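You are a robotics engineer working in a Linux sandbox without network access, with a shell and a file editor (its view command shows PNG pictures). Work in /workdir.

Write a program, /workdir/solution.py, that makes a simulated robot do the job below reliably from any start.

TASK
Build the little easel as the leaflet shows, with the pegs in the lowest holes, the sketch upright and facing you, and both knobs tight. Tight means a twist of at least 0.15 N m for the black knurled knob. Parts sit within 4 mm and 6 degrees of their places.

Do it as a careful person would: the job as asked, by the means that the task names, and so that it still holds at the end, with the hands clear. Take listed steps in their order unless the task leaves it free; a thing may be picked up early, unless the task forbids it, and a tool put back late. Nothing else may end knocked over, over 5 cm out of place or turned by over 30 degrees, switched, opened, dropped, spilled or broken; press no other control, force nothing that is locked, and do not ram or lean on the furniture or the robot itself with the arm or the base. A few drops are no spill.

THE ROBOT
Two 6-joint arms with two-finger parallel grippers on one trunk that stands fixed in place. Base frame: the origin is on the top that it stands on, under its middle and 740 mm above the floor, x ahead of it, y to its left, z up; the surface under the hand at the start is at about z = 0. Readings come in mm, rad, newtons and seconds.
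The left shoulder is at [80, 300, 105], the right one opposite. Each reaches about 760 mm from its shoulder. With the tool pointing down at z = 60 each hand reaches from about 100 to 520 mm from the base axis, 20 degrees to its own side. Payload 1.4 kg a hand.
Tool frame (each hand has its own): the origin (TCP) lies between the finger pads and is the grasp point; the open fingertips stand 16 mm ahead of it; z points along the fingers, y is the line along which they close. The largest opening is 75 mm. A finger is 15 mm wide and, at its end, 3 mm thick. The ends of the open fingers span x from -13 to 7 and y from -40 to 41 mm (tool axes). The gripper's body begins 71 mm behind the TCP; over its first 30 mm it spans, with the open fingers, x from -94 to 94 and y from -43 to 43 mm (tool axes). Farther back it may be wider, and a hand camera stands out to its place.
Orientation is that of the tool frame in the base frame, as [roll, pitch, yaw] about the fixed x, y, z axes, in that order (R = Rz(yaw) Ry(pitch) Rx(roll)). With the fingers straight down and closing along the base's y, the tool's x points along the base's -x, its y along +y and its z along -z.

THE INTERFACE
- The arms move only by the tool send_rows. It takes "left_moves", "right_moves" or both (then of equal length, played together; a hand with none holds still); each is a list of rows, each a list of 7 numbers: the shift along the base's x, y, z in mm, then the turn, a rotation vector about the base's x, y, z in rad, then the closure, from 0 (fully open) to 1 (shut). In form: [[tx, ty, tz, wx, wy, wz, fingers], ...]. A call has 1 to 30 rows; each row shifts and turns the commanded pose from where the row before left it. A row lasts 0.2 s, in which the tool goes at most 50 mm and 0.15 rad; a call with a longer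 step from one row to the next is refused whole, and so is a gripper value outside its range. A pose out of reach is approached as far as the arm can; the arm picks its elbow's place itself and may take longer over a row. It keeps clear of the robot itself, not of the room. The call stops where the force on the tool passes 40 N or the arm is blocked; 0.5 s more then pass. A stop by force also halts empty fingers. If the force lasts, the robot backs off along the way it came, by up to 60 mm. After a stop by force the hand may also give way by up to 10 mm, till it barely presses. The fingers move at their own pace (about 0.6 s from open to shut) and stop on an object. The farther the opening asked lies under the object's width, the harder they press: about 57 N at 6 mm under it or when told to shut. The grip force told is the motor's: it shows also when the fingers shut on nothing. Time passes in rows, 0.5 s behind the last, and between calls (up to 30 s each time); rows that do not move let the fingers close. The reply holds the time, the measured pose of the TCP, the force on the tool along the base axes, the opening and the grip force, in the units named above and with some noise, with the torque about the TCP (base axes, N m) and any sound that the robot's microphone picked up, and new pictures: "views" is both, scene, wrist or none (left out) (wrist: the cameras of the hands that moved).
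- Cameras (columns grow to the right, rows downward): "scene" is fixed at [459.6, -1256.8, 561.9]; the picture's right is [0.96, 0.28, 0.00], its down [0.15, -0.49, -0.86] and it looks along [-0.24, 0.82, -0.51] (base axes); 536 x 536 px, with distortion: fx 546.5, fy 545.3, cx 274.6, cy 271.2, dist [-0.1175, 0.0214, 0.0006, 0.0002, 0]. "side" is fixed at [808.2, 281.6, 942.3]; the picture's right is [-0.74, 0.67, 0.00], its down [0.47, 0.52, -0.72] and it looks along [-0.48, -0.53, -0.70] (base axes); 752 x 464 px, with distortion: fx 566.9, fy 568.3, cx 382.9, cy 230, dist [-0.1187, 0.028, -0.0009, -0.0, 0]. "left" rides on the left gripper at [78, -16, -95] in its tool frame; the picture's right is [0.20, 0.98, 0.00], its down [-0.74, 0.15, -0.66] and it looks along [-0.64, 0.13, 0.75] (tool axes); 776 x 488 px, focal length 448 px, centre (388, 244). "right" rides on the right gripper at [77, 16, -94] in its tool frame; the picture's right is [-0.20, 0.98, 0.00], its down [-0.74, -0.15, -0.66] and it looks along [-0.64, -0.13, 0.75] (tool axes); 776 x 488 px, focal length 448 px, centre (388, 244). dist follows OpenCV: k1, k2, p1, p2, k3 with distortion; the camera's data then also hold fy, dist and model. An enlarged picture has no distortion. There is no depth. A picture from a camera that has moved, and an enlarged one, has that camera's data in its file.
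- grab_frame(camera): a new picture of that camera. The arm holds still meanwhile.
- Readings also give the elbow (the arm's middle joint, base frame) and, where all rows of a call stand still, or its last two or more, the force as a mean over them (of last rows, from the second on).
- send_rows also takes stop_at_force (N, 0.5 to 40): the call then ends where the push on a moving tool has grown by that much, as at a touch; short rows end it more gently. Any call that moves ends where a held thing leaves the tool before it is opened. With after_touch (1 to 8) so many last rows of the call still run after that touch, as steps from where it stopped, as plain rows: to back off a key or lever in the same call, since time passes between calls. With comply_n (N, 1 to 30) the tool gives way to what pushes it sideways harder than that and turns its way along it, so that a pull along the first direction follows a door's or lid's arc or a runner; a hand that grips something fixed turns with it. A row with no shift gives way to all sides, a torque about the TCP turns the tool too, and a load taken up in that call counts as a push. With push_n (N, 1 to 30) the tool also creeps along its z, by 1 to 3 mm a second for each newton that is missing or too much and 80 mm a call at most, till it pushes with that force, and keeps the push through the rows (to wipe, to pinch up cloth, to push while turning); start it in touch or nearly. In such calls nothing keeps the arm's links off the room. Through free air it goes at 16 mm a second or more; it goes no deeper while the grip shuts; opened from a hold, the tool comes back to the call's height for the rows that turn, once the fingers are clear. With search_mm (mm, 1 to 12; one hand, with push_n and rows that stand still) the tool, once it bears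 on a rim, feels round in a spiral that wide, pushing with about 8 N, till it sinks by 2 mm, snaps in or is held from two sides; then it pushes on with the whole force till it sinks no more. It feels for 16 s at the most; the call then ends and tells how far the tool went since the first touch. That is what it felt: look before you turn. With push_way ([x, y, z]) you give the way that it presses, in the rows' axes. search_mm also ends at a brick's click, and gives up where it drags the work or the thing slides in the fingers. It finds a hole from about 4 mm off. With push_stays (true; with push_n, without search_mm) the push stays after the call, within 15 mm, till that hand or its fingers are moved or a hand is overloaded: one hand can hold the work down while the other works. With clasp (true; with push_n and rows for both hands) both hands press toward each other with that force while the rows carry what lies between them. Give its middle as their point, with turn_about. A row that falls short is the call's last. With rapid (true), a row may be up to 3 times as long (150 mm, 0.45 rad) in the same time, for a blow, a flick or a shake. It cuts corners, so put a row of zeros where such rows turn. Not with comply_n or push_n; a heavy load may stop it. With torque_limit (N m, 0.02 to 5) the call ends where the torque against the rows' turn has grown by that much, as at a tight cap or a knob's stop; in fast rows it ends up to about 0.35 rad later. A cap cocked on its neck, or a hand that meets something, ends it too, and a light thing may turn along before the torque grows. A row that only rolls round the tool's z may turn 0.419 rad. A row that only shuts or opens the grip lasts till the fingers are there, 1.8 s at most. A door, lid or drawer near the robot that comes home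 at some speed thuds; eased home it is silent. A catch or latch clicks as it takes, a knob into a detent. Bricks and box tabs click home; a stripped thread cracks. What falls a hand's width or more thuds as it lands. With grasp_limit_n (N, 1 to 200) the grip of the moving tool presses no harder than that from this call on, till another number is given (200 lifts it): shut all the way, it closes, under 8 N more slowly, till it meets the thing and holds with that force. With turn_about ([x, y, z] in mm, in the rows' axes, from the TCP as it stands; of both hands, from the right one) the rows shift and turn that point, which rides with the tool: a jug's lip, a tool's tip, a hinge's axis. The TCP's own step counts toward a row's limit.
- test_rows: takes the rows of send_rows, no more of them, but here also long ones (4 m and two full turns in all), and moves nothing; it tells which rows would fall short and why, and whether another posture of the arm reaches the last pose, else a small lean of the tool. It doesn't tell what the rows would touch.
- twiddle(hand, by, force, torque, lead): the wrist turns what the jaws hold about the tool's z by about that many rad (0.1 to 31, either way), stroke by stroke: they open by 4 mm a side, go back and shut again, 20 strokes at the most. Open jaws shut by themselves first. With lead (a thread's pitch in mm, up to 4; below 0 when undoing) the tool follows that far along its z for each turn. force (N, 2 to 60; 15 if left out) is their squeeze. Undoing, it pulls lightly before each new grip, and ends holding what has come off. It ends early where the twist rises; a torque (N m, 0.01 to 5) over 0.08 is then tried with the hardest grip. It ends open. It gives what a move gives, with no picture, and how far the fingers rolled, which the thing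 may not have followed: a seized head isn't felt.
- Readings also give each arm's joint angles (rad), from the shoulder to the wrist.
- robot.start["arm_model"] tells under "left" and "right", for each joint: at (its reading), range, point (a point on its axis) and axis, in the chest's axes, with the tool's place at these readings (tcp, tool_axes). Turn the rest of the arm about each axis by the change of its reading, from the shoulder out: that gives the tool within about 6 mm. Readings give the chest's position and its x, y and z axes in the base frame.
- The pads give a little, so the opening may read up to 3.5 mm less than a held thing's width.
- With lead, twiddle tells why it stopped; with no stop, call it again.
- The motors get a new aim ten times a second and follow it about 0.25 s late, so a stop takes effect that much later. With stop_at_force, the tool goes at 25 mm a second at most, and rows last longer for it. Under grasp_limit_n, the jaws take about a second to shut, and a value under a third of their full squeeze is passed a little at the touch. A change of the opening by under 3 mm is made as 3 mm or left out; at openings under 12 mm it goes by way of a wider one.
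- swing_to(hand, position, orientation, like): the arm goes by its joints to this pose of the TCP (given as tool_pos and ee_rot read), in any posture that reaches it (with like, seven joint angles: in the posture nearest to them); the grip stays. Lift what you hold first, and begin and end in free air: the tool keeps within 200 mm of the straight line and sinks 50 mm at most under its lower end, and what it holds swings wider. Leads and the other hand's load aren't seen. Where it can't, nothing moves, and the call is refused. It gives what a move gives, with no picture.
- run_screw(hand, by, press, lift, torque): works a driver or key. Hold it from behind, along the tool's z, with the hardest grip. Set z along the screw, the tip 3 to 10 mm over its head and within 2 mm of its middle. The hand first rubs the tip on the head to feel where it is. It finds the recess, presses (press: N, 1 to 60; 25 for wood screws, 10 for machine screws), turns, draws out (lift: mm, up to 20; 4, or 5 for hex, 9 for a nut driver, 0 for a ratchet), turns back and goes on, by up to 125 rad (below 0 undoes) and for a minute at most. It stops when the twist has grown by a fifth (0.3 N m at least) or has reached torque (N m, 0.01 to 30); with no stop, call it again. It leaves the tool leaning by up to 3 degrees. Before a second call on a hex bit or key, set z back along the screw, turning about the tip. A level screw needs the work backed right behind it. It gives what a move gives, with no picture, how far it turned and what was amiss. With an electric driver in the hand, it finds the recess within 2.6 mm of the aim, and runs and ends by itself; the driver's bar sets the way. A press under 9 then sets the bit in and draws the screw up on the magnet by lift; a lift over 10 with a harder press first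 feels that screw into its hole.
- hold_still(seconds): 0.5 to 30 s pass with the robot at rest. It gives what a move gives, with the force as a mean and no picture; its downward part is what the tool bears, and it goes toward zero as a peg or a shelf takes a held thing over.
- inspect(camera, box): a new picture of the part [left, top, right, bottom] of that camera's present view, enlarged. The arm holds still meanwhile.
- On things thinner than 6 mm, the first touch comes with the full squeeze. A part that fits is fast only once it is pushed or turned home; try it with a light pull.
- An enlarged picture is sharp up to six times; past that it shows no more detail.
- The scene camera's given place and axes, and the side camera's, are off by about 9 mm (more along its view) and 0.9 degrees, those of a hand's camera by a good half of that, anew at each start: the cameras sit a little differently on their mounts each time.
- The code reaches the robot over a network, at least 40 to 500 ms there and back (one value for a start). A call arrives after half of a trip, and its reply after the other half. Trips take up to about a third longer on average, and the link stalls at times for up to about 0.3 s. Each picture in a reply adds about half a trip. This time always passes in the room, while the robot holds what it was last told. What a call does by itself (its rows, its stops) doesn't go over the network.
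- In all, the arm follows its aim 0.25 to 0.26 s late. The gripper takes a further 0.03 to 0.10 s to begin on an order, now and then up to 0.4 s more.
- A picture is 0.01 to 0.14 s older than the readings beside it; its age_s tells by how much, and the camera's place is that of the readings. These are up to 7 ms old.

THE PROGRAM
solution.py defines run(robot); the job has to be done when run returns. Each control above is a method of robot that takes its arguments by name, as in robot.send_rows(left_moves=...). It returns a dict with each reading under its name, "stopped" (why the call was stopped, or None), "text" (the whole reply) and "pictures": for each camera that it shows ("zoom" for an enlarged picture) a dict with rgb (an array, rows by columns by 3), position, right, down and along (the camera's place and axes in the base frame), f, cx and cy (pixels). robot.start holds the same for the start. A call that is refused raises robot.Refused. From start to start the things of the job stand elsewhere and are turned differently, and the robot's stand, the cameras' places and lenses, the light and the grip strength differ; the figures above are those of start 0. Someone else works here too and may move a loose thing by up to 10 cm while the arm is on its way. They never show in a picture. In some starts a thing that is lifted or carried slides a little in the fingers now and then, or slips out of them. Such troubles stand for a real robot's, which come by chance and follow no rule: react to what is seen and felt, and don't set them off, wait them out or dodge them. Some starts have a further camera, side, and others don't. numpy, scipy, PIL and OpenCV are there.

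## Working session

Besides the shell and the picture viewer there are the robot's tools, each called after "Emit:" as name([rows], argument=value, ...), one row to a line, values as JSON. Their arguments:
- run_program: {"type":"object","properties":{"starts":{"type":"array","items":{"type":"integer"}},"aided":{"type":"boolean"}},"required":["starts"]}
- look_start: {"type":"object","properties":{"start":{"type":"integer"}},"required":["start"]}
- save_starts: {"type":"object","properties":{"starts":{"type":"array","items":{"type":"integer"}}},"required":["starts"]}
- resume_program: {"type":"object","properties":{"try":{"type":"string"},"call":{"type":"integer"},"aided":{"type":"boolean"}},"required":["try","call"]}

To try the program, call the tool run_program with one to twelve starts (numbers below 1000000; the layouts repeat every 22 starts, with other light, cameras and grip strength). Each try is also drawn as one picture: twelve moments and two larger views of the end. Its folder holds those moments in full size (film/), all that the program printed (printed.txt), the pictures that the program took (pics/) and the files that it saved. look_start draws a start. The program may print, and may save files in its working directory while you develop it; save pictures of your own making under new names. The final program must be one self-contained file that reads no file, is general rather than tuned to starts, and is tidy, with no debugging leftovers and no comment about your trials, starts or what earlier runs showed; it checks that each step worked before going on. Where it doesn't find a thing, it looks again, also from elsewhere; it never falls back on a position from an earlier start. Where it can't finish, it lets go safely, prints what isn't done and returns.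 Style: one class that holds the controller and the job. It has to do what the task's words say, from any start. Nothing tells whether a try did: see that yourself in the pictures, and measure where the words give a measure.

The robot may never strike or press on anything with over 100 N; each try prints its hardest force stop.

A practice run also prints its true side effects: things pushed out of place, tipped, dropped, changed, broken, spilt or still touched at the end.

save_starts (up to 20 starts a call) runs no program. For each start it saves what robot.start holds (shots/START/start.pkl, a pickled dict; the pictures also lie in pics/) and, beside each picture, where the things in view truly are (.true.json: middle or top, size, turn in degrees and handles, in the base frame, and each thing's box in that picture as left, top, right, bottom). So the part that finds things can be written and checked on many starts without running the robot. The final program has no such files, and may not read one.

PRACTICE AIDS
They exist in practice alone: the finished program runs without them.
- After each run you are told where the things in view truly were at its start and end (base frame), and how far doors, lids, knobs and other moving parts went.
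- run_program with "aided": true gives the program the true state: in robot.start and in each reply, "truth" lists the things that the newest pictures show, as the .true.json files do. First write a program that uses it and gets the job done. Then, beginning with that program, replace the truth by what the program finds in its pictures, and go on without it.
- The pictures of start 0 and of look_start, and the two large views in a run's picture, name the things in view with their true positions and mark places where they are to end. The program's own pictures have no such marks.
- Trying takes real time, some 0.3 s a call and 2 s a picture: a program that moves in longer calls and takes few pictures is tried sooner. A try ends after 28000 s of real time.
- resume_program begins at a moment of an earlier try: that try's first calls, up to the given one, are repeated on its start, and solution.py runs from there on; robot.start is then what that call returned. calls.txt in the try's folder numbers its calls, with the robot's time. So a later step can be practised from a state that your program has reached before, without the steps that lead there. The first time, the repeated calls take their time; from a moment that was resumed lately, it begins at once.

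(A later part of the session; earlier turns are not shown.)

```bash
cd /workdir && wc -l geo.py arm.py things.py core.py job.py build.py solution.py && cat things.py
```

```text
   393 geo.py
   110 arm.py
   175 things.py
   551 core.py
   819 job.py
    34 build.py
  2180 solution.py
  4262 total
from collections import namedtuple
from arm import *

# ---------------------------------------------------------------- the kit
# Each part has its origin under its middle or between its holes, x to the easel's front and z up;
# a brace has it under its tall side, and a peg at its tip, with z toward its head.

POSTS = (-60, 60)


def bar(x0, x1, half, height, hole):
    holes = [opening(hole(y), 2, z, facing) for y in POSTS for z, facing in ((height, 1), (0, -1))]
    return shape(box(x0, x1, -half, half, 0, height), *holes)


def front(body):
    return body | {"edges": [edge for edge in body["edges"] if max(edge[2][0], edge[3][0]) > 0.5]}


def square(half):
    return lambda y: rectangle(-half, half, y - half, y + half)


SHAPES = {
    "plinth": shape(box(-70, 83, -100, 100, 2, 28), opening(rectangle(37.8, 74, -76, 76), 2, 28, 1, 0),
                    *[opening(square(9.2)(y), 2, 28, 1, skip=(3,)) for y in POSTS],
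                    *[opening(rectangle(-60.5, -9.2, y - 4.3, y + 4.3), 2, 28, 1, skip=(1,)) for y in POSTS]),
    "trough": shape(prism([(-17, -72), (-14, -75), (14, -75), (17, -72), (17, 72), (14, 75), (-14, 75), (-17, 72)],
                          2, 0, 16)),
    "upright": shape(box(-9, 9, -9, 9, 0, 210), rod(0, 0, 3, 210, 231.5, (False, False)), rod(0, 0, 2.2, 231.5, 234, (False, True)),
                     *[opening(circle(0, z, 4.15, 8), 0, 9 * f, f) for z in (65.5, 110.5, 155.5) for f in (1, -1)]),
    "brace": shape(prism([(0, 0), (0, 46), (-14, 46), (-50, 14), (-50, 0)], 1, -4, 4)),
    "peg": shape(rod(0, 0, 2.55, 0, 1.7, (True, False)), rod(0, 0, 4, 1.7, 30.9, (False, False)),
                 rod(0, 0, 9, 30.9, 53.5, (True, False)), rod(0, 0, 7.45, 53.5, 55, (False, True))),
    "ledge": shape(bar(-16, 35, 95, 24, square(9.6)), opening(rectangle(15.5, 22.5, -66, 66), 2, 24, 1)),
    "sketch": shape(box(-3, 3, -65, 65, 0, 100)),
    "clamp": bar(-16, 32, 85, 20, square(10)),
    "rail": bar(-13, 13, 85, 14, lambda y: circle(0, y, 4.2, 8)),
    "knob": shape(rod(0, 0, 14.8, 4.1, 16), rod(0, 0, 6.8, 0, 4.1, (True, False)), opening(circle(0, 0, 3.1, 8), 2, 16, 1)),
    "holder": shape(box(-15, 95, -85, 85, 0, 20)),
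    "leaflet": shape(front(prism([(96.5, 0), (-55, 265), (-96.5, 0)], 1, -210, 210))),
}
WIRES = {name: wire(model) for name, model in SHAPES.items()}
STOWED = {"sketch": shift(0, 0, 6), "brace 1": shift(85, -65, 8), "brace 2": shift(85, -20, 8),
          "peg 1": shift(65, 22, 3), "peg 2": shift(65, 66, 3)}
LYING = shift(117, 0, 9) @ turn(Y, -90)
PARTS = ["holder", "plinth", "leaflet", "ledge", "clamp", "upright 1", "upright 2", "rail", "trough", "knob 1", "knob 2",
         *STOWED]
# Warmth and lightness, each from and to, counted from the table's.
TINTS = dict.fromkeys(SHAPES, (0.55, 3, -0.35, 3)) | {
    "clamp": (0.5, 3, -3, 0.25), "peg": (0.5, 3, -3, 3), "trough": (0.1, 0.55, -0.35, 3), "knob": (0.1, 0.6, -3, -0.05),
    "holder": (0.22, 0.75, -0.3, 3), "leaflet": (0.2, 3, -0.2, 3), "table": (-3, 0.17, -3, 3)}
TABLE = (-425, 320)  # from the wall to the front edge, along the holder's x
WALL = corners(TABLE[0] - 200, TABLE[0], -1500, 900, 0, 900)
UNSEEN = shift(z=-1e5)
WHOLE = {"plinth": 0.4, "holder": 0.6, "upright": 0.97}  # how much of a thing tells it from others
SEEN = 0.55  # the share of a thing's edges that a picture has to show


def kind(name):
    return name.split()[0]


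def room_doubt(name, T, mm, degrees):
    """The covariance of a part's pose T, from deviations along the room's axes and about the part's middle."""
    A = adjoint(inv(T) @ frame(apply(T, WIRES[kind(name)]).mean(0))) * spread(mm, degrees)
    return A @ A.T


def grasp(point, down, across, lean):
    """The tool's pose on a part. A lean above 0 lifts the camera, one below 0 lowers it."""
    z = rot(np.radians(lean) * across) @ down
    return frame(point, np.c_[cross(across, z), across, z])


def tipped(point, down, across, lean):
    """A grasp that has the fingertips' deepest corner level with this point, and their middle over it."""
    return grasp(point - down * 5.7 * abs(np.sin(np.radians(lean))), down, across, lean) @ shift(1, 0, -16)


def alike(name):
    """The turns that do not change a part's shape."""
    count = {"trough": 2, "upright": 2, "rail": 2, "peg": 24, "knob": 24}.get(kind(name), 1)
    return np.array([turn(Z, 360 * i / count) for i in range(count)])


WAYS = (1, -1)
WIDTHS = {"plinth": 35.7, "trough": 34, "upright": 18, "brace": 8, "peg": 18, "ledge": 51, "sketch": 6, "clamp": 48,
          "rail": 26, "knob": 30}
# Grasps as (cost, the tool's pose on the part).
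GRASPS = {
    "trough": [(abs(y) / 30 + abs(lean) / 30, tipped((0, y, 9), -Z, X, lean)) for y in (0, -20, 20) for lean in (0, -10, 10, -20)],
    "upright": [((z - 50) / 40 + abs(lean + 30) / 25, tipped(z * Z + 5.5 * down, down, cross(down, Z), lean))
                for z in (50, 65, 80, 100) for down in (X, Y) for lean in (-36, -30, -24, -16, -8, 0)],
    "brace": [(abs(x + 17) / 10 + abs(z - 16) / 10, tipped((x, 0, z), -Z, way * Y, lean))
              for x in (-13, -17, -21) for z in (16, 20) for way in WAYS for lean in range(-56, 30, 4)],
    "peg": [(abs(lean) / 60, tipped((0, lean / 14, 36), -Z, X, lean))
            for lean in (-45, -40, -35, -25, -15, 0, 15, 25, 35, 40, 45)],
    "sketch": [(abs(y) / 60 + abs(lean) / 90, tipped((0, y, 74), -Z, way * X, lean))
               for y in range(-45, 46, 15) for way in WAYS for lean in range(-50, 31, 10)],
    "knob": [(abs(lean + 39) / 10, tipped((0, lean / 14, 5), -Z, X, lean)) for lean in (-39, -33, -27)],
}
for name, x, z in (("ledge", 9.5, 5), ("clamp", 8, 4), ("rail", 0, 3)):
    GRASPS[name] = [(abs(y) / 25 + abs(lean) / 40, tipped((x, y, z), -Z, way * X, lean))
                    for y in (0, -10, 10, -20, 20) for way in WAYS for lean in range(-45, 15, 5)]
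GRASPS["ledge"] += [(y / 20 - 3, tipped((9.5, way * y, z), -Z, way * X, lean))
                    for y in (76, 80, 84) for z in (3, 6) for way in WAYS for lean in (-44, -47, -50)]
TWISTS = [tipped((0, lean / 14, 5), -Z, X, lean) for lean in (-36, -42, -48, -55, -62)]
# Grasps by which the growing easel is slid over the table: the width held, the spare opening, the grasps.
HANDLES = {
    "plinth": (35.7, 4.5, [(abs(lean + 10) / 20, tipped((-28, side * 82.2, 21), -Z, way * Y, lean))
                           for side in WAYS for way in WAYS for lean in (0, -10, -20)]),
    "upright": (18, 14, [(z / 40 + abs(lean - 25) / 25, tipped(z * Z + 8 * down, down, cross(Z, down), lean))
                         for z, lean in ((75, 20), (75, 28), (75, 34), (90, 28), (90, 38), (100, 45), (112, 48))
                         for down in (Y, X, -X)]),
}
# Pushes that swivel the finished easel clockwise: the point, the way, and the point about which it then turns.
SHOVES = [((83, -76, 14), -X, (6, 110, 0)), ((59, 100, 14), -Y, (-145, 0, 0)),
          ((-70, 76, 14), X, (6, -110, 0)), ((-46, -100, 14), Y, (157, 0, 0))]
ASKEW = 18  # how far in degrees the easel may look past the robot
SEATS = {"trough": shift(55.7, 0, 23), "ledge": shift(z=78), "sketch": shift(19, 0, 87), "clamp": shift(z=178),
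         "rail": shift(z=214.5)}
for number, y in enumerate(POSTS, 1):
    SEATS |= {f"upright {number}": shift(0, y, 4), f"brace {number}": shift(-9.5, y, 16),
              f"peg {number}": shift(-21, y, 69.5) @ turn(Y, 90), f"knob {number}": shift(0, y, 235)}
HOSTS = dict.fromkeys(SEATS, "plinth") | {"peg 1": "upright 1", "peg 2": "upright 2", "sketch": "ledge",
                                          "knob 1": "rail", "knob 2": "rail"}
BARS = {"ledge": (12, 0.4), "clamp": (10, 0.7), "rail": (7, 0.8)}  # their holes' middle height and play
# How far, in mm and degrees, a touch may shift a part in its seat.
LOOSENESS = {"upright": (0.7, 2), "ledge": ([3, 3, 4], 2), "clamp": ([7, 7, 4], 2), "rail": ([8, 8, 1], [1, 2, 2]),
             "sketch": ([0.7, 2, 3], [1, 4, 1]), "knob": ([1, 1, 0.5], 1)}
THREAD = 6.5  # how far a knob goes down from where it first rests on its stud, by 1 mm a turn
ORDER = ["trough", "upright 1", "upright 2", "brace 1", "brace 2", "peg 1", "peg 2", "ledge", "sketch", "clamp", "rail",
         "knob 2", "knob 1"]
KNOBS = ORDER[-2:]
PINNED_BY = {"upright 1": ["peg 1"], "upright 2": ["peg 2"], "ledge": ["sketch"], "sketch": ["clamp"], "clamp": ["rail"], "rail": KNOBS}
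# The parts that are fitted with the easel's front at one angle to the arm.
STAGES = [(ORDER[:1], 0), (ORDER[1:5], -66), (ORDER[5:], -108)]

# A part goes in with one corner ahead, slides till that corner bears, and then is set straight.
# entry: its height over the seat at the first touch; clear: how much higher it has to come in;
# corner: the leading one; tilt: about x and y; dip: how far the corner then sinks; slide: from where to where;
# stroke: how far it is pushed between two looks; rise: how much later a second hole meets its post;
# sides: the signs of x that may lead.
Lead = namedtuple("Lead", "entry clear corner tilt dip slide stroke rise sides", defaults=(0, WAYS))
LEADS = {"trough": Lead(5, 0, (17, 75), (1.2, 6), 3, (-2, 2), 10),
         "upright": Lead(24, 0, (9, 9), (4, 4), 1.3, (-1.8, 2), 20, 0, (1,)),
         "brace": Lead(12, 0, (0, 4), (8, 1.5), 1.2, (-2.2, 1.5), 12, 0, (1,)),
         "peg": Lead(30, 0, (2, 2), (3, 3), 0.8, (-1, 1.2), 13),
         "ledge": Lead(136, 24, (9, 69), (4, 4), 1.3, (1.8, -6), 45, 8.4),
         "sketch": Lead(15, 0, (3, 65), (3, 8), 1.2, ((-1.8, -4), (1.8, 3)), 16, 0, (1,)),
         "clamp": Lead(36, 24, (9, 69), (4, 4), 1.3, (1.5, -6), 20, 8.4),
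         "rail": Lead(24, 0, (2, 62), (2.5, 5), 0.5, (1, -5), 20, 5.2),
         "knob": Lead(3, 0, (2, 2), (0, 0), 1, (-1.5, 1.5), 6)}


def depth_of(lead):
    """How far a part is led in before it is pushed home."""
    return min(lead.entry, lead.rise + min(8, lead.stroke / 2))


def lead_in(name, sides):
    """How a part finds its way in: poses seen from its seat, each with how far it is pressed on, and at which point."""
    lead = LEADS[kind(name)]
    (start, end), steps = np.array(lead.slide, float), []
    corner = np.r_[np.multiply(sides, lead.corner), 0]
    for level, point in ((0, corner), (lead.rise, corner * [1, -1, 1]))[:1 + (lead.rise > 0)]:
        touch = -level - lead.dip
        steps += [(start, 4 - level, 1, 0, point), (start, touch, 1, 0, point), (start, touch, 1, 2, point),
                  (end, touch, 1, 2.5, point), (end, touch - 1.5, 1, 2, point)]
    deep = depth_of(lead)
    steps += [(end / 2, 1 - deep, 0, 1.5, point), (0, -deep, 0, 1.5 * (deep == lead.entry), point)]
    tilt = np.radians([-sides[1] * lead.tilt[0], sides[0] * lead.tilt[1], 0])
    return [(shift(*np.multiply(sides, aside), lead.entry + height) @ about(corner, frame(R=rot(share * tilt))), depth, point)
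            for aside, height, share, depth, point in steps]
```

```bash
cd /workdir && cat core.py
```

```text
from contextlib import suppress
from itertools import pairwise, product
from things import *


class Setback(Exception):
    """A step did not go as it should."""


class Failure(Exception):
    """The job cannot be finished."""


class Core:
    def __init__(self, robot):
        self.robot = robot
        self.random = np.random.default_rng(1)
        self.closure = 0.0
        self.note(robot.start)
        self.aim = self.reading
        names = PARTS + ["scene", "side", "right", "zero", "flex", "play"]
        self.slot = {name: slice(6 * i, 6 * i + 6) for i, name in enumerate(names)}
        self.cover = np.zeros((6 * len(names),) * 2)
        self.parent, self.local = {"hand": None}, {}
        pictures = robot.start["pictures"]
        self.mount = inv(self.reading) @ camera_pose(pictures["right"])
        self.believe("zero", None, np.zeros(6), np.radians([1.5] * 3 + [2.2] * 3))
        self.believe("flex", None, FLEX.copy(), np.radians([0.01, 0.06, 0.08, 0.25, 0.25, 0.3]))
        self.believe("play", None, np.zeros(6), PLAY)
        self.believe("right", "hand", self.mount, spread(5, 0.6))
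        self.lens = {name: {key: value for key, value in picture.items() if key != "rgb"} | {"size": picture["rgb"].shape}
                     for name, picture in pictures.items()}
        self.fixed = [name for name in ("scene", "side") if name in pictures]
        for name in self.fixed:
            self.believe(name, None, camera_pose(pictures[name]), spread([8, 8, 14], 0.9))
        self.lenience = 0.0
        self.lost = {name: None for name in PARTS if name not in STOWED}
        for name in PARTS:
            self.believe(name, "holder" if name in STOWED else None, STOWED.get(name, UNSEEN), spread([0.5, 0.5, 0.2], 1))

    # ------------------------------------------------------------ what is where
    # One Kalman filter holds the arm's errors, the cameras' places and every part's pose on its parent.

    def note(self, reply):
        self.reading = frame(reply["right_tool_pos"], Rotation.from_euler("xyz", reply["right_ee_rot"]).as_matrix())
        self.width = max(reply["right_gripper_width"], 0.0)
        return reply

    def believe(self, name, parent, value, doubt):
        """Starts an estimate afresh, with deviations or a covariance for its doubt."""
        slot = self.slot[name]
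        self.parent[name], self.local[name] = parent, value
        self.cover[slot, :] = self.cover[:, slot] = 0
        self.cover[slot, slot] = np.diag(doubt ** 2) if doubt.ndim == 1 else doubt

    def lay(self, name, T, mm, degrees):
        """Starts afresh the estimate of a thing that lies on the table."""
        self.believe(name, None, T, room_doubt(name, T, [mm, mm, 0.3], [0.1, 0.1, degrees]))

    def loosen(self, name, share=1.0):
        """Adds to a thing's doubt a share of how it may have moved unnoticed: slipped, been pushed or settled."""
        parent, T = self.parent[name], self.local[name]
        if parent == "hand":
            A = adjoint(inv(T)) * spread([4, 0.3, 4], [0.8, 6, 0.8])
            doubt = A @ A.T
        elif parent is None:
            doubt = room_doubt(name, T, [10, 10, 0.2], [0.1, 0.1, 5])
        else:
            doubt = np.diag(spread(*LOOSENESS.get(kind(name), ([0.7, 0.7, 3], 1.5))) ** 2)
        self.cover[self.slot[name], self.slot[name]] += share ** 2 * doubt

    def bend(self, q):
        """By how much the joints truly stand beyond their readings."""
        return self.local["zero"] + self.local["play"] + self.local["flex"] * burden(q)

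    def angles(self):
        q = joints(self.reading)
        return q + self.bend(q)

    def track(self, name):
        """A thing's pose in the room, and how it changes with the filter's state."""
        T, J = np.eye(4), np.zeros((6, len(self.cover)))
        if name is None:
            return T, J
        if name == "hand":
            q = self.angles()
            F = chain(q)
            near = inv(F[6]) @ F[:6]
            axes = near[np.arange(6), :3, AXES]
            J[:, self.slot["zero"]] = J[:, self.slot["play"]] = np.c_[cross(near[:, :3, 3], axes), axes].T
            J[:, self.slot["flex"]] = J[:, self.slot["zero"]] * burden(q)
            return F[6], J
        T, J = self.track(self.parent[name])
        J = adjoint(inv(self.local[name])) @ J
        J[:, self.slot[name]] += np.eye(6)
        return T @ self.local[name], J

    def pose(self, name):
        return self.track(name)[0]

    def relation(self, base, name):
        (A, JA), (B, JB) = self.track(base), self.track(name)
        T = inv(A) @ B
        return T, JB - adjoint(inv(T)) @ JA

    def attach(self, name, parent, alike=np.eye(4)):
        """From now on the thing rides with this parent; alike turns its axes in a way that its shape does not show."""
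        A = np.eye(len(self.cover))
        T, J = self.relation(parent, name)
        self.parent[name], self.local[name], A[self.slot[name]] = parent, T @ alike, adjoint(inv(alike)) @ J
        self.cover = A @ self.cover @ A.T

    def absorb(self, base, name, pose, info, pull=np.zeros(6)):
        """Takes in a measured pose of one thing seen from another."""
        applied = np.zeros(len(self.cover))
        for _ in range(3):
            T, H = self.relation(base, name)
            gain = self.cover @ H.T @ np.linalg.inv(np.eye(6) + info @ H @ self.cover @ H.T)
            step = gain @ (info @ (untwist(inv(T) @ pose) + H @ applied) + pull) - applied
            applied += step
            for key, value in self.local.items():
                change = step[self.slot[key]]
                self.local[key] = value + change if value.ndim == 1 else value @ twist(change)
        self.cover = self.cover - gain @ info @ H @ self.cover
        self.cover = (self.cover + self.cover.T) / 2

    def shake(self, before):
        """After a move, the joints' small play no longer is what it was."""
        turned = np.degrees(np.abs(joints(before) - joints(self.reading)))
        keep = np.exp(-np.minimum(turned, 0.5) / 3 - turned / 20)
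        slot = self.slot["play"]
        self.local["play"] = keep * self.local["play"]
        self.cover[slot, :] *= keep[:, None]
        self.cover[:, slot] *= keep
        self.cover[slot, slot] += np.diag((1 - keep ** 2) * PLAY ** 2)

    def known(self):
        return [name for name in PARTS if not any(self.rides(name, other) for other in self.lost)]

    def rides(self, name, carrier):
        return name is not None and (name == carrier or self.rides(self.parent[name], carrier))

    def load(self, carrier="hand"):
        """All that rides on a carrier, each thing after those that carry it."""
        riders = [name for name in PARTS if self.parent[name] == carrier]
        return [carrier] * (carrier != "hand") + [name for rider in riders for name in self.load(rider)]

    def bearer(self, name):
        """The thing on the table or in the hand that carries this one, or the thing itself."""
        return name if self.parent[name] in (None, "hand") else self.bearer(self.parent[name])

    def assembly(self, names):
        """The shape of several things together, in the first one's frame."""
        return shape(SHAPES[kind(names[0])], *[placed(SHAPES[kind(name)], self.relation(names[0], name)[0]) for name in names[1:]])

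    def outline(self, name):
        return apply(self.pose(name), WIRES[kind(name)])

    # ------------------------------------------------------------ seeing

    def screens(self, camera, skip):
        """The solids that may hide things from a camera, in the camera's frame."""
        F, eye = chain(self.angles()), inv(self.pose(camera))
        bodies = [(SHAPES[kind(name)]["solids"], self.pose(name)) for name in self.known() if name not in skip]
        bodies += [([planes], F[link] @ shift(y=side * self.width / 2)) for link, side, planes, _ in ARM[2 * (camera == "right"):]]
        return [planes for solids, T in bodies for planes in moved(solids, eye @ T)]

    def picture(self, camera, points=None):
        """A view from that camera, enlarged round these points of the room where that shows more."""
        lens = self.lens[camera]
        size = np.array(lens["size"][1::-1], float)
        zoom = 1.0
        if points is not None:
            seen = apply(inv(self.pose(camera)), points)
            ray = (seen[:, :2] / np.maximum(seen[:, 2:], 1)).clip(-1, 1)
            ray *= 1 + (lens["dist"][0] if lens.get("dist") is not None else 0) * (ray ** 2).sum(1, keepdims=True)
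            uv = (ray * lens["f"] + [lens["cx"], lens["cy"]]).clip(0, size)
            zoom = min(6.0, (size / (np.ptp(uv, axis=0) + 0.05 * lens["f"])).min(), seen[:, 2].mean() / lens["f"] / 0.2)
        if zoom < 1.3:
            picture = self.robot.grab_frame(camera=camera)["pictures"][camera]
        else:
            half = size / zoom / 2
            middle = np.clip((uv.min(0) + uv.max(0)) / 2, half, size - half)
            window = [int(round(value)) for value in np.r_[middle - half, middle + half]]
            picture = self.robot.inspect(camera=camera, box=window)["pictures"]["zoom"]
        view = make_view(picture) | {"camera": camera}
        if camera == "right":
            self.reading = view["pose"] @ inv(self.mount)
        return view

    def match(self, view, names, model=None, hint=0):
        """Fits things, as one, to a view from where they are believed to be; the hint is what a glance has told."""
        T, H = self.relation(view["camera"], names[0])
        cover = np.linalg.inv(np.linalg.inv(1.5 * H @ self.cover @ H.T + np.diag(spread(0.2, 0.06) ** 2)) + hint)
        screens = [] if names == ["hand"] else self.screens(view["camera"], names)
        return fit(view, model or self.assembly(names), T, cover, screens)

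    def accept(self, view, name, found, mm=0.15, degrees=0.1):
        """Takes in a fit, allowing for flaws of the model and the lens."""
        flaws, ray = np.diag(spread(mm, degrees) ** 2), inv(found["pose"])[:3, 3]
        flaws[:3, :3] += np.outer(ray, ray) * (0.2 / np.ptp(WIRES.get(kind(name), 100 * np.eye(3)), axis=0).max()) ** 2
        if name == "sketch" and abs(unit(ray)[0]) < 0.35:
            flaws += np.diag(spread([0, 8, 5], [4, 0, 0]) ** 2)  # seen edge on, it tells little of its place in its plane
        soften = np.linalg.inv(np.eye(6) + found["info"] @ flaws)
        self.absorb(view["camera"], name, found["pose"], soften @ found["info"], soften @ found["pull"])

    def orient(self, view):
        """Finds roughly how a view lies from all that it shows together, so that no thing is taken for its neighbour."""
        eye = inv(self.pose(view["camera"]))
        names = [name for name in self.known() if not self.rides(name, "hand") and name != "leaflet"
                 and in_picture(view, pixels(view, apply(eye, self.outline(name)))).mean() > 0.25]
        if len(names) > 1:
            found = self.match(view, names)
            self.log("   orient", names, round(found["share"], 2), found["pieces"], round(found["odds"], 1))
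            if found["share"] > 0.5 and found["pieces"] > 30:
                self.accept(view, names[0], found, 2.5, 0.6)

    def catch_up(self, view, name, found):
        """Seeks a thing that fits badly farther off, first alone and then with what carries it."""
        needed = max(0.7, found["share"] + (-0.02 if found["odds"] > 4 else 0.12))
        for thing, share in ((name, 1), (self.bearer(name), 2)):
            if thing != "holder":
                cover = self.cover.copy()
                self.loosen(thing, share)
                wider = self.match(view, self.load(thing))
                moved_by = max(gap(wider["pose"], self.relation(view["camera"], thing)[0]))
                if wider["pieces"] >= 14 and wider["share"] > needed and moved_by > 2 * (share - 1):
                    self.log("   wider", thing, share, round(moved_by, 1))
                    if thing == name:
                        return wider
                    self.accept(view, thing, wider)
                    return self.match(view, [name])
                self.cover = cover
        return found

    def study(self, view, names):
        """Refines the named things from a view. Gives the share of its edges that each shows, unless it is hidden."""
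        shares = {}
        for name in names:
            found = self.match(view, [name])
            if found["pieces"] >= 10 and (found["share"] < 0.8 or found["odds"] > 4):
                found = self.catch_up(view, name, found)
            self.trace(view, name, found)
            if found["pieces"] >= 10 or found["share"] > 0.8:
                shares[name] = found["share"] * (found["odds"] < 5.5)
                if shares[name] > SEEN:
                    self.accept(view, name, found)
        return shares

    def look(self, names, camera="right", points=None):
        return self.study(self.picture(camera, points), names)

    def hidden(self, view, name):
        """The pixels that the arm and the other known things cover."""
        F, eye = chain(self.angles()), inv(self.pose(view["camera"]))
        clouds = [apply(eye, self.outline(other)) for other in self.known() if not self.rides(other, name)]
        clouds += [apply(eye @ F[link], points + Y * side * self.width / 2)
                   for link, side, _, points in ARM[2 * (view["camera"] == "right"):]]
        mask = np.zeros(view["rgb"].shape[:2], np.uint8)
        for points in clouds:
            if (points[:, 2] > 10).sum() > 2:
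                cv2.fillConvexPoly(mask, cv2.convexHull(pixels(view, points[points[:, 2] > 10]).astype(np.int32)), 1)
        return mask > 0

    def glance(self, view, name, rest):
        """The likeliest poses of a thing that rests on the table in this way, going by colour alone."""
        eye, hidden = inv(self.pose(view["camera"])), self.hidden(view, name)
        points = apply(rest, wire(SHAPES[kind(name)]["body"]))
        middle, cell = np.r_[(points.min(0) + points.max(0))[:2] / 2, 0], 4.0
        table = np.moveaxis(np.mgrid[-200:820:cell, -1000:350:cell, 0:1], 0, 3)[:, :, 0]
        holder = self.pose("holder")
        ahead, top = apply(inv(holder), table)[..., 0], min(points[:, 2].max(), 20)
        tint = np.dstack([tints(view["rgb"]), ~hidden]).astype(np.float32)
        high, low = (cv2.remap(tint, pixels(view, apply(eye, table + height * Z)).astype(np.float32), None, cv2.INTER_LINEAR)
                     for height in (top, 0))
        inside = likeness(high[..., :2], TINTS[kind(name)]) * high[..., 2]
        around = np.maximum(*(likeness(level[..., :2], TINTS["table"]) * level[..., 2] for level in (high, low)))
        near = cv2.blur(inside, (3, 3) if np.ptp(points, axis=0)[:2].min() < 40 else (11, 11))
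        places = np.argwhere((near > 0.1) & (ahead > TABLE[0]) & (ahead < TABLE[1]))
        if not len(places):
            return
        score, headings = footprints(inside, around, places, (points - middle)[:, :2], heading(holder) + np.arange(-90, 90, 6), cell)
< truncated lines 283-303 >
...me, round(found["share"], 2), found["pieces"])
            if found["share"] > 0.6:
                self.accept(view, name, found)
                shares = []
                for _ in range(2):
                    self.attach(name, None, flip)
                    shares.append(self.match(view, names)["share"])
                self.log("   ways", np.round(shares, 2), round(shown, 2))
                if (max(shares) > 0.9 - self.lenience and shown > WHOLE.get(kind(name), 0.85) - self.lenience
                        and (np.ptp(shares) > 0.08 or kind(name) in ("trough", "rail", "knob"))):
                    self.attach(name, None, flip if shares[0] > shares[1] else np.eye(4))
                    return self.study(view, [name]).get(name, 0) > SEEN
                if max(shares) > 0.72 and self.lost[name] is None:
                    self.lost[name] = self.outline(name).mean(0)
            self.cover, self.local, self.parent = before[0].copy(), dict(before[1]), dict(before[2])
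        return False

    def boards(self, view):
        """For each heading, the likeliest pose in a view of a light, printed board of the leaflet's size, with a score."""
        blank = cv2.morphologyEx(view["rgb"], cv2.MORPH_CLOSE, np.ones((7, 7), np.uint8))
        paper = likeness(tints(blank), TINTS["leaflet"]).clip(0) * ~self.hidden(view, "leaflet")
        ink = (cv2.blur(paper * (view["rgb"].sum(2) < 0.75 * blank.sum(2)), (21, 21)) / 0.05).clip(0, 1)
        shade = np.pad(paper * (1 + ink), 1)
        across, up = np.linspace(-0.96, 0.96, 9), (0.03, 0.3, 0.6, 0.97)
        u, v = np.array([*product(across, up), *product(across, (-0.03, 1.03)), *product((-1.05, 1.05), up)]).T
        points = np.c_[96.5 - 151.5 * v, 210 * u, 265 * v.clip(0)]
        inside = (np.abs(u) < 1) & (np.abs(v - 0.5) < 0.5)
        weights = inside / inside.sum() - ~inside / (~inside).sum()
        holder, places = self.pose("holder"), np.mgrid[TABLE[0]:0:10, -900:0:10, 0:1].reshape(3, -1).T
        for yaw in range(-45, 46, 3):
            seen = apply(inv(self.pose(view["camera"])) @ holder, places[:, None] + apply(turn(Z, yaw), points))
            column, row = (pixels(view, seen) + 1.5).clip(0, np.subtract(shade.shape[::-1], 1)).astype(int).T
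            scores = weights @ shade[row, column]
            yield scores.max(), holder @ flat(*places[scores.argmax(), :2], yaw), view

    def find_leaflet(self):
        """Seeks the leaflet, which the arm has to keep clear of, with every camera."""
        guesses = [guess for camera in self.fixed + ["right"] for guess in self.boards(self.picture(camera))]
        before = self.cover.copy(), dict(self.local)
        for score, T, view in sorted(guesses, key=lambda guess: -guess[0])[:8]:
            self.lay("leaflet", T, 20, 4)
            found = self.match(view, ["leaflet"])
            self.log("   leaflet", view["camera"], T[:2, 3], round(score, 2), round(found["share"], 2))
            if score > 0.6 and found["share"] > 0.85:
                self.lost.pop("leaflet", None)
                return self.accept(view, "leaflet", found)
        self.cover, self.local = before

    def see_fingers(self, view):
        found = self.match(view, ["hand"], finger_outline(self.width))
        if found["share"] > 0.7:
            self.accept(view, "hand", found)

    # ------------------------------------------------------------ keeping clear

    def obstacles(self, skip=(), placed=None):
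        """What the arm must keep clear of: (solids, lowest corner, highest corner) in the room's frame."""
        poses = {name: self.pose(name) for name in PARTS if not self.rides(name, "hand")} | (placed or {})
        bodies = [(moved(SHAPES[kind(name)]["solids"], T), apply(T, WIRES[kind(name)]))
                  for name, T in poses.items() if name not in skip]
        bodies += [([hull(points)], points) for points in [*ROBOT, apply(self.pose("holder"), WALL)]]
        return [(solids, points.min(0), points.max(0)) for solids, points in bodies]

    def slack(self, q):
        """How far in degrees the joints, and their readings, are from the nearest limit."""
        zero = self.local["zero"]
        return np.degrees(np.minimum(q - LIMITS[0] - zero.clip(0), LIMITS[1] - q + zero.clip(None, 0)).min(-1))

    def clearance(self, q, obstacles, width, carried=np.zeros((0, 3)), far=40.0):
        """For each set of joint angles, how near the arm and what it carries come to anything, in mm."""
        F, read = chain(np.stack([np.atleast_2d(q), np.atleast_2d(q) - self.local["zero"]]))
        clouds = [(link, points + Y * side * width / 2) for link, side, _, points in ARM] + [(6, carried)]
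        cloud = np.concatenate([points @ F[:, link, :3, :3].transpose(0, 2, 1) + F[:, link, None, :3, 3]
                                for link, points in clouds], axis=1)
        room = np.minimum(cloud[..., 2], far)
        x, y, z = np.ascontiguousarray(cloud.reshape(-1, 3).T)
        for solids, low, high in obstacles:
            near = np.flatnonzero(np.abs(y - (low[1] + high[1]) / 2) < (high[1] - low[1]) / 2 + far)
            for values, i in ((z, 2), (x, 0)):
                near = near[np.abs(values[near] - (low[i] + high[i]) / 2) < (high[i] - low[i]) / 2 + far]
            for planes in solids if len(near) else ():
                distance = (planes[:, :3] @ cloud.reshape(-1, 3)[near].T - planes[:, 3:]).max(0)
                room.flat[near] = np.minimum(room.flat[near], distance)
        return np.minimum(room.min(1), self_room(read, width, carried))

    def strain(self, poses, obstacles=None, width=0.0, cost=0.0):
        """A cost for each row of tool poses, which grows near joint limits and obstacles; inf where one is impossible."""
        q = joints(poses)
        free = self.slack(q).min(-1)
        cost = cost + np.where(free > 2.5, 0.12 * np.clip(14 - free, 0, None), np.inf)
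        if obstacles is not None:
            room = np.full(len(cost), 12.0)
            for angles, opening in zip(q.transpose(1, 0, 2), np.broadcast_to(width, q.shape[1])):
                index = np.flatnonzero(np.isfinite(cost) & (room > 1.5))
                for part in np.array_split(index, len(index) // 60 + 1) if len(index) else ():
                    room[part] = np.minimum(room[part], self.clearance(angles[part], obstacles, opening, far=12.0))
            cost = cost + np.where(room > 1.5, 5 / room.clip(1), np.inf)
        return cost

    def carried(self):
        return np.concatenate([np.zeros((0, 3))] + [apply(self.relation("hand", name)[0], WIRES[kind(name)])
                                                    for name in self.load()])

    def route(self, goal, margin):
        """Joint angles that lead to the goal's and keep clear of everything."""
        obstacles, carried = self.obstacles(), self.carried()
        width = max(self.width, 75 * (1 - self.closure))
        ends = np.array([self.angles(), goal])
        room = self.clearance(ends, obstacles, width, carried)
        lever = np.array([420, 400, 330, 230, 180, 110])

        def spare(q):
            away = np.linalg.norm((q[:, None] - ends) * lever, axis=2)
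            needed = np.minimum(margin, (np.minimum(room - 1.5, 0.75 * room) + 0.12 * away).min(1))
            return self.clearance(q, obstacles, width, carried) - needed

        def extend(a, b):
            """How far toward b the way from a is free."""
            q = np.linspace(a, b, int(np.linalg.norm((b - a) * lever) / 16) + 2)
            for first in range(1, len(q), 12):
                blocked = np.flatnonzero(spare(q[first:first + 12]) < 0)
                if len(blocked):
                    return q[max(first + blocked[0] - 2, 0)]
            return b

        T = chain(ends)[:, 6]
        targets = [joints(shift(z=up) @ T[end] @ shift(z=-back)) for up, back in ((40, 0), (0, 45), (70, 45)) for end in (0, 1)]
        trees, path = [[[ends[0]]], [[ends[1]]]], list(ends) if (extend(*ends) == goal).all() else None
        for attempt in range(0 if path else 700):
            margin = max(margin - 0.1 * (attempt > 80), 10)
            lift = self.random.normal(size=6) * [0.5, 0.7, 0.7, 1, 0.7, 1] - [0, 0.7, 0.7, 0.7, 0, 0]
            target = ends[0] + self.random.uniform() * (goal - ends[0]) + min(0.2 + attempt / 100, 0.8) * lift
            target = np.clip(targets[attempt] if attempt < len(targets) else target, LIMITS[0] + 0.1, LIMITS[1] - 0.1)
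            for tree in (trees[attempt % 2], trees[1 - attempt % 2]):
                branch = min(tree, key=lambda branch: np.linalg.norm((branch[-1] - target) * lever))
                target = extend(branch[-1], target)
                tree.append(branch + [target])
            if (trees[0][-1][-1] == trees[1][-1][-1]).all():
                path = trees[0][-1] + trees[1][-1][-2::-1]
                break
        if not path:
            raise Setback("the arm finds no free way")
        for attempt in range(30 if len(path) > 2 else 0):
            length = np.r_[0, np.linalg.norm(np.diff(path, axis=0) * lever, axis=1).cumsum()]
            places = length[np.sort(self.random.choice(len(path), 2, False))] if attempt % 3 else np.sort(self.random.uniform(0, length[-1], 2))
            a, b = np.array([np.interp(places, length, column) for column in np.transpose(path)]).T
            if np.linalg.norm((b - a) * lever) < np.ptp(places) - 8 and (extend(a, b) == b).all():
                path = [q for q, at in zip(path, length) if at < places[0]] + [a, b] + [q for q, at in zip(path, length) if at > places[1]]
        return path

    def viewpoint(self, points, toward, skip):
        """A pose of the tool from which its camera sees these points well, from about that direction."""
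        count, middle = 3500, (points.min(0) + points.max(0)) / 2
        distance = 150 + 0.6 * np.ptp(points, axis=0).max()
        back = 0.45 * self.random.normal(size=(count, 3))
        back += np.where(np.arange(count)[:, None] % 3, unit(toward), 0.6 * unit(STAND - middle) + Z)
        back /= np.linalg.norm(back, axis=1)[:, None]
        right = cross(self.random.normal(size=(count, 3)), back)
        right /= np.linalg.norm(right, axis=1)[:, None]
        C = np.tile(np.eye(4), (count, 1, 1))
        stretch = np.exp(self.random.uniform(-0.16, 0.65, count))
        C[:, :3] = np.stack([right, cross(right, back), -back, middle + back * distance * stretch[:, None]], axis=2)
        C = C @ turn(X, -9)
        q = joints(C @ inv(self.local["right"]))
        cost = (np.abs(q - self.angles()) @ [1.5, 1, 1, 0.7, 0.7, 0.5] * 0.12 + 2.5 * (1 - back @ unit(toward))
                + 0.8 * np.abs(np.log(stretch)) + np.where(self.slack(q) > 6, 0, np.inf))
        best, order = [], np.argsort(cost)[:np.isfinite(cost).sum()]
        for part in np.array_split(order, len(order) // 40 + 1):
            if len(best) < 24 and len(part):
                room = self.clearance(q[part], self.obstacles(), self.width, self.carried())
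                cost[part] += 0.1 * (40 - room)
                best += list(part[room > 18])
        if not best:
            raise Setback("the hand finds no place to look from")
        screens = [planes for solids, _, _ in self.obstacles(skip) for planes in solids]
        hidden = [behind(points[::len(points) // 60 + 1], C[i, :3, 3], screens, 1.0).mean() for i in best]
        return chain(q[best[np.argmin(cost[best] + 2 * np.array(hidden))]])[6]

    # ------------------------------------------------------------ moving
    # self.aim is what the tool's pose would read if nothing held the arm back.

    def as_read(self, T):
        """What the tool's pose reads when it truly is this one, or as near as the joints allow."""
        q = joints(T)
        return chain(np.clip(q - self.bend(q), LIMITS[0] + 0.01, LIMITS[1] - 0.01))[6]

    def send(self, poses, pace, rest=1, **options):
        """Moves the aim through these poses, by no more than the pace in mm a row; tells why it was stopped."""
        rows, before = [], self.reading
        for pose in poses:
            step = np.r_[pose[:3, 3] - self.aim[:3, 3], rotvec(pose @ inv(self.aim))]
            count = int(max(np.linalg.norm(step[:3]) / pace, np.linalg.norm(step[3:]) / min(0.14, pace / 150))) + 1
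            rows += [[*map(float, step / count), self.closure]] * count
            self.aim = pose
        rows += [[0.0] * 6 + [self.closure]] * rest
        for first in range(0, len(rows), 30):
            reply = self.note(self.robot.send_rows(right_moves=rows[first:first + 30], **options))
            if reply["stopped"] or "out of reach" in reply["text"]:
                self.aim = self.reading
                break
        self.shake(before)
        return reply["stopped"]

    def travel(self, T, margin=22.0):
        """Goes to a pose by a free way."""
        nodes = self.route(joints(T), margin)
        q = np.concatenate([np.linspace(a, b, 10) for a, b in zip(nodes, nodes[1:])])
        F = chain(q)[:, 6]
        length = np.r_[0, np.cumsum([max(np.multiply(gap(A, B), (1, 6))) for A, B in zip(F, F[1:])])]
        share = np.linspace(0, 1, int(length[-1] / (26 if self.load() else 36)) + 3)[1:]
        places = length[-1] * (share - np.sin(2 * np.pi * share) / 14)
        poses = [self.as_read(T) for T in chain(np.array([np.interp(places, length, column) for column in q.T]).T)[:, 6]]
        self.aim = self.reading
        stopped = self.send(poses, 48)
        if stopped or gap(self.reading, poses[-1])[0] > 30:
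            raise Setback(f"the arm did not get there: {stopped or 'it is out of reach'}")

    def follow(self, poses, pace=15.0, **options):
        """Aims through these poses, whatever the tool may touch."""
        return self.send([self.as_read(T) for T in poses], pace, **options)

    def go(self, T, pace=15.0):
        """Goes straight to a pose from where the tool hangs free."""
        self.aim = self.reading
        self.follow([T], pace)

    def settle(self, T, within, tries=2, point=(0, 0, 0)):
        """Corrects till a point of the tool is where it would be in this pose."""
        for _ in range(tries):
            now = self.pose("hand")
            if np.linalg.norm(apply(now, point) - apply(T, point)) < within and gap(now, T)[1] < within:
                break
            self.go(between(now, T, 0.75))
        self.aim = self.reading

    def relax(self):
        """Takes the aim back to where the tool is held, so that it does not spring away when it lets go."""
        if gap(self.aim, self.reading)[0] > 1.5:
            self.send([self.reading], 8, rest=0)

    def spread_to(self, width):
        """Sets the opening in mm that the fingers take during the next move."""
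        self.closure = float(np.clip(1 - width / 75, 0, 1))

    def grip(self, width, force=200):
        """Opens or shuts to a width in mm, with no more than a force in N."""
        self.spread_to(width)
        self.send([], 1, grasp_limit_n=force)
        return self.width
```

```bash
cd /workdir && sed -n 275,310p core.py; grep -n "def tints" -A28 geo.py
```

```text
                     for height in (top, 0))
        inside = likeness(high[..., :2], TINTS[kind(name)]) * high[..., 2]
        around = np.maximum(*(likeness(level[..., :2], TINTS["table"]) * level[..., 2] for level in (high, low)))
        near = cv2.blur(inside, (3, 3) if np.ptp(points, axis=0)[:2].min() < 40 else (11, 11))
        places = np.argwhere((near > 0.1) & (ahead > TABLE[0]) & (ahead < TABLE[1]))
        if not len(places):
            return
        score, headings = footprints(inside, around, places, (points - middle)[:, :2], heading(holder) + np.arange(-90, 90, 6), cell)
        places, whole, flip = table[tuple(places.T)], apply(rest, WIRES[kind(name)]), about(middle, turn(Z, 180))
        for _ in range(3):
            at = score.argmax()
            T = flat(*places[at, :2], headings[at]) @ frame(-middle)
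            uv = pixels(view, apply(eye @ T, np.r_[whole, apply(flip, whole)]))
            shown = (~hidden[tuple(uv[in_picture(view, uv)].astype(int).T[::-1])]).sum() / len(uv)
            self.log("   glance", name, places[at, :2], headings[at], score[at].round(2), round(shown, 2))
            if shown > 0.35 and score[at] > 0.62 * shown:
                yield T @ rest, inv(rest) @ flip @ rest, shown
            score[np.linalg.norm(places - places[at], axis=1) < 35] = 0

    def find(self, view, name):
        """Seeks a thing anywhere on the table in a view: by its colour, by its plain body, and then its way round.

        A sighting that leaves doubt is noted as the place where to look next."""
        before = self.cover.copy(), dict(self.local), dict(self.parent)
        names = self.load(name)
        for T, flip, shown in list(self.glance(view, name, LYING if kind(name) == "upright" else np.eye(4))):
            self.lay(name, T, 80, 30)
            found = self.match(view, names, SHAPES[kind(name)]["body"], np.linalg.inv(room_doubt(name, T, [5, 5, 30], [20, 20, 3])))
            self.log("   body", name, round(found["share"], 2), found["pieces"])
            if found["share"] > 0.6:
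                self.accept(view, name, found)
                shares = []
                for _ in range(2):
                    self.attach(name, None, flip)
                    shares.append(self.match(view, names)["share"])
                self.log("   ways", np.round(shares, 2), round(shown, 2))
368:def tints(rgb):
369-    """Each pixel's warmth and lightness, counted from the table's, which is the bluest thing in view."""
370-    logs = np.log(cv2.GaussianBlur(rgb.astype(np.float32), (0, 0), 1.0) + 6)
371-    tint = np.dstack([logs[..., 0] - logs[..., 2], logs.mean(2)])
372-    lit = tint[::3, ::3][rgb[::3, ::3].max(2) > 25]
373-    return tint - np.median(lit[lit[:, 0] < np.percentile(lit[:, 0], 5) + 0.12], axis=0)
374-
375-
376-def likeness(tint, bounds):
377-    """From -1 to 1, how well each tint keeps within the bounds."""
378-    warmth, lightness = np.moveaxis(tint, 2, 0)
379-    return np.min([(warmth - bounds[0]) / 0.06, (bounds[1] - warmth) / 0.06,
380-                   (lightness - bounds[2]) / 0.15, (bounds[3] - lightness) / 0.15], axis=0).clip(-1, 1)
381-
382-
383-def footprints(inside, around, places, outline, headings, cell):
384-    """How well a convex outline fits at these cells of two maps, at its best heading, and that heading."""
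385-    sides, reach = hull(outline), int(np.linalg.norm(outline, axis=1).max() / cell) + 5
386-    spots = np.random.default_rng(0).uniform(-reach * cell, reach * cell, (6000, 2))
387-    beyond = (spots @ sides[:, :2].T - sides[:, 2]).max(1)
388-    probes = spots[(beyond < -2) & (beyond > -40)][:70], spots[(beyond > 3) & (beyond < 12)][:110]
389-    maps, stride = [np.pad(values, reach).ravel() for values in (inside, around)], [inside.shape[1] + 2 * reach, 1]
390-    index = (places + reach) @ stride
391-    scores = [sum(values[index[:, None] + np.round(points @ turn(Z, -degrees)[:2, :2] / cell).astype(int) @ stride].mean(1) / 2
392-                  for values, points in zip(maps, probes)) for degrees in headings]
393-    return np.max(scores, axis=0), headings[np.argmax(scores, axis=0)]
```

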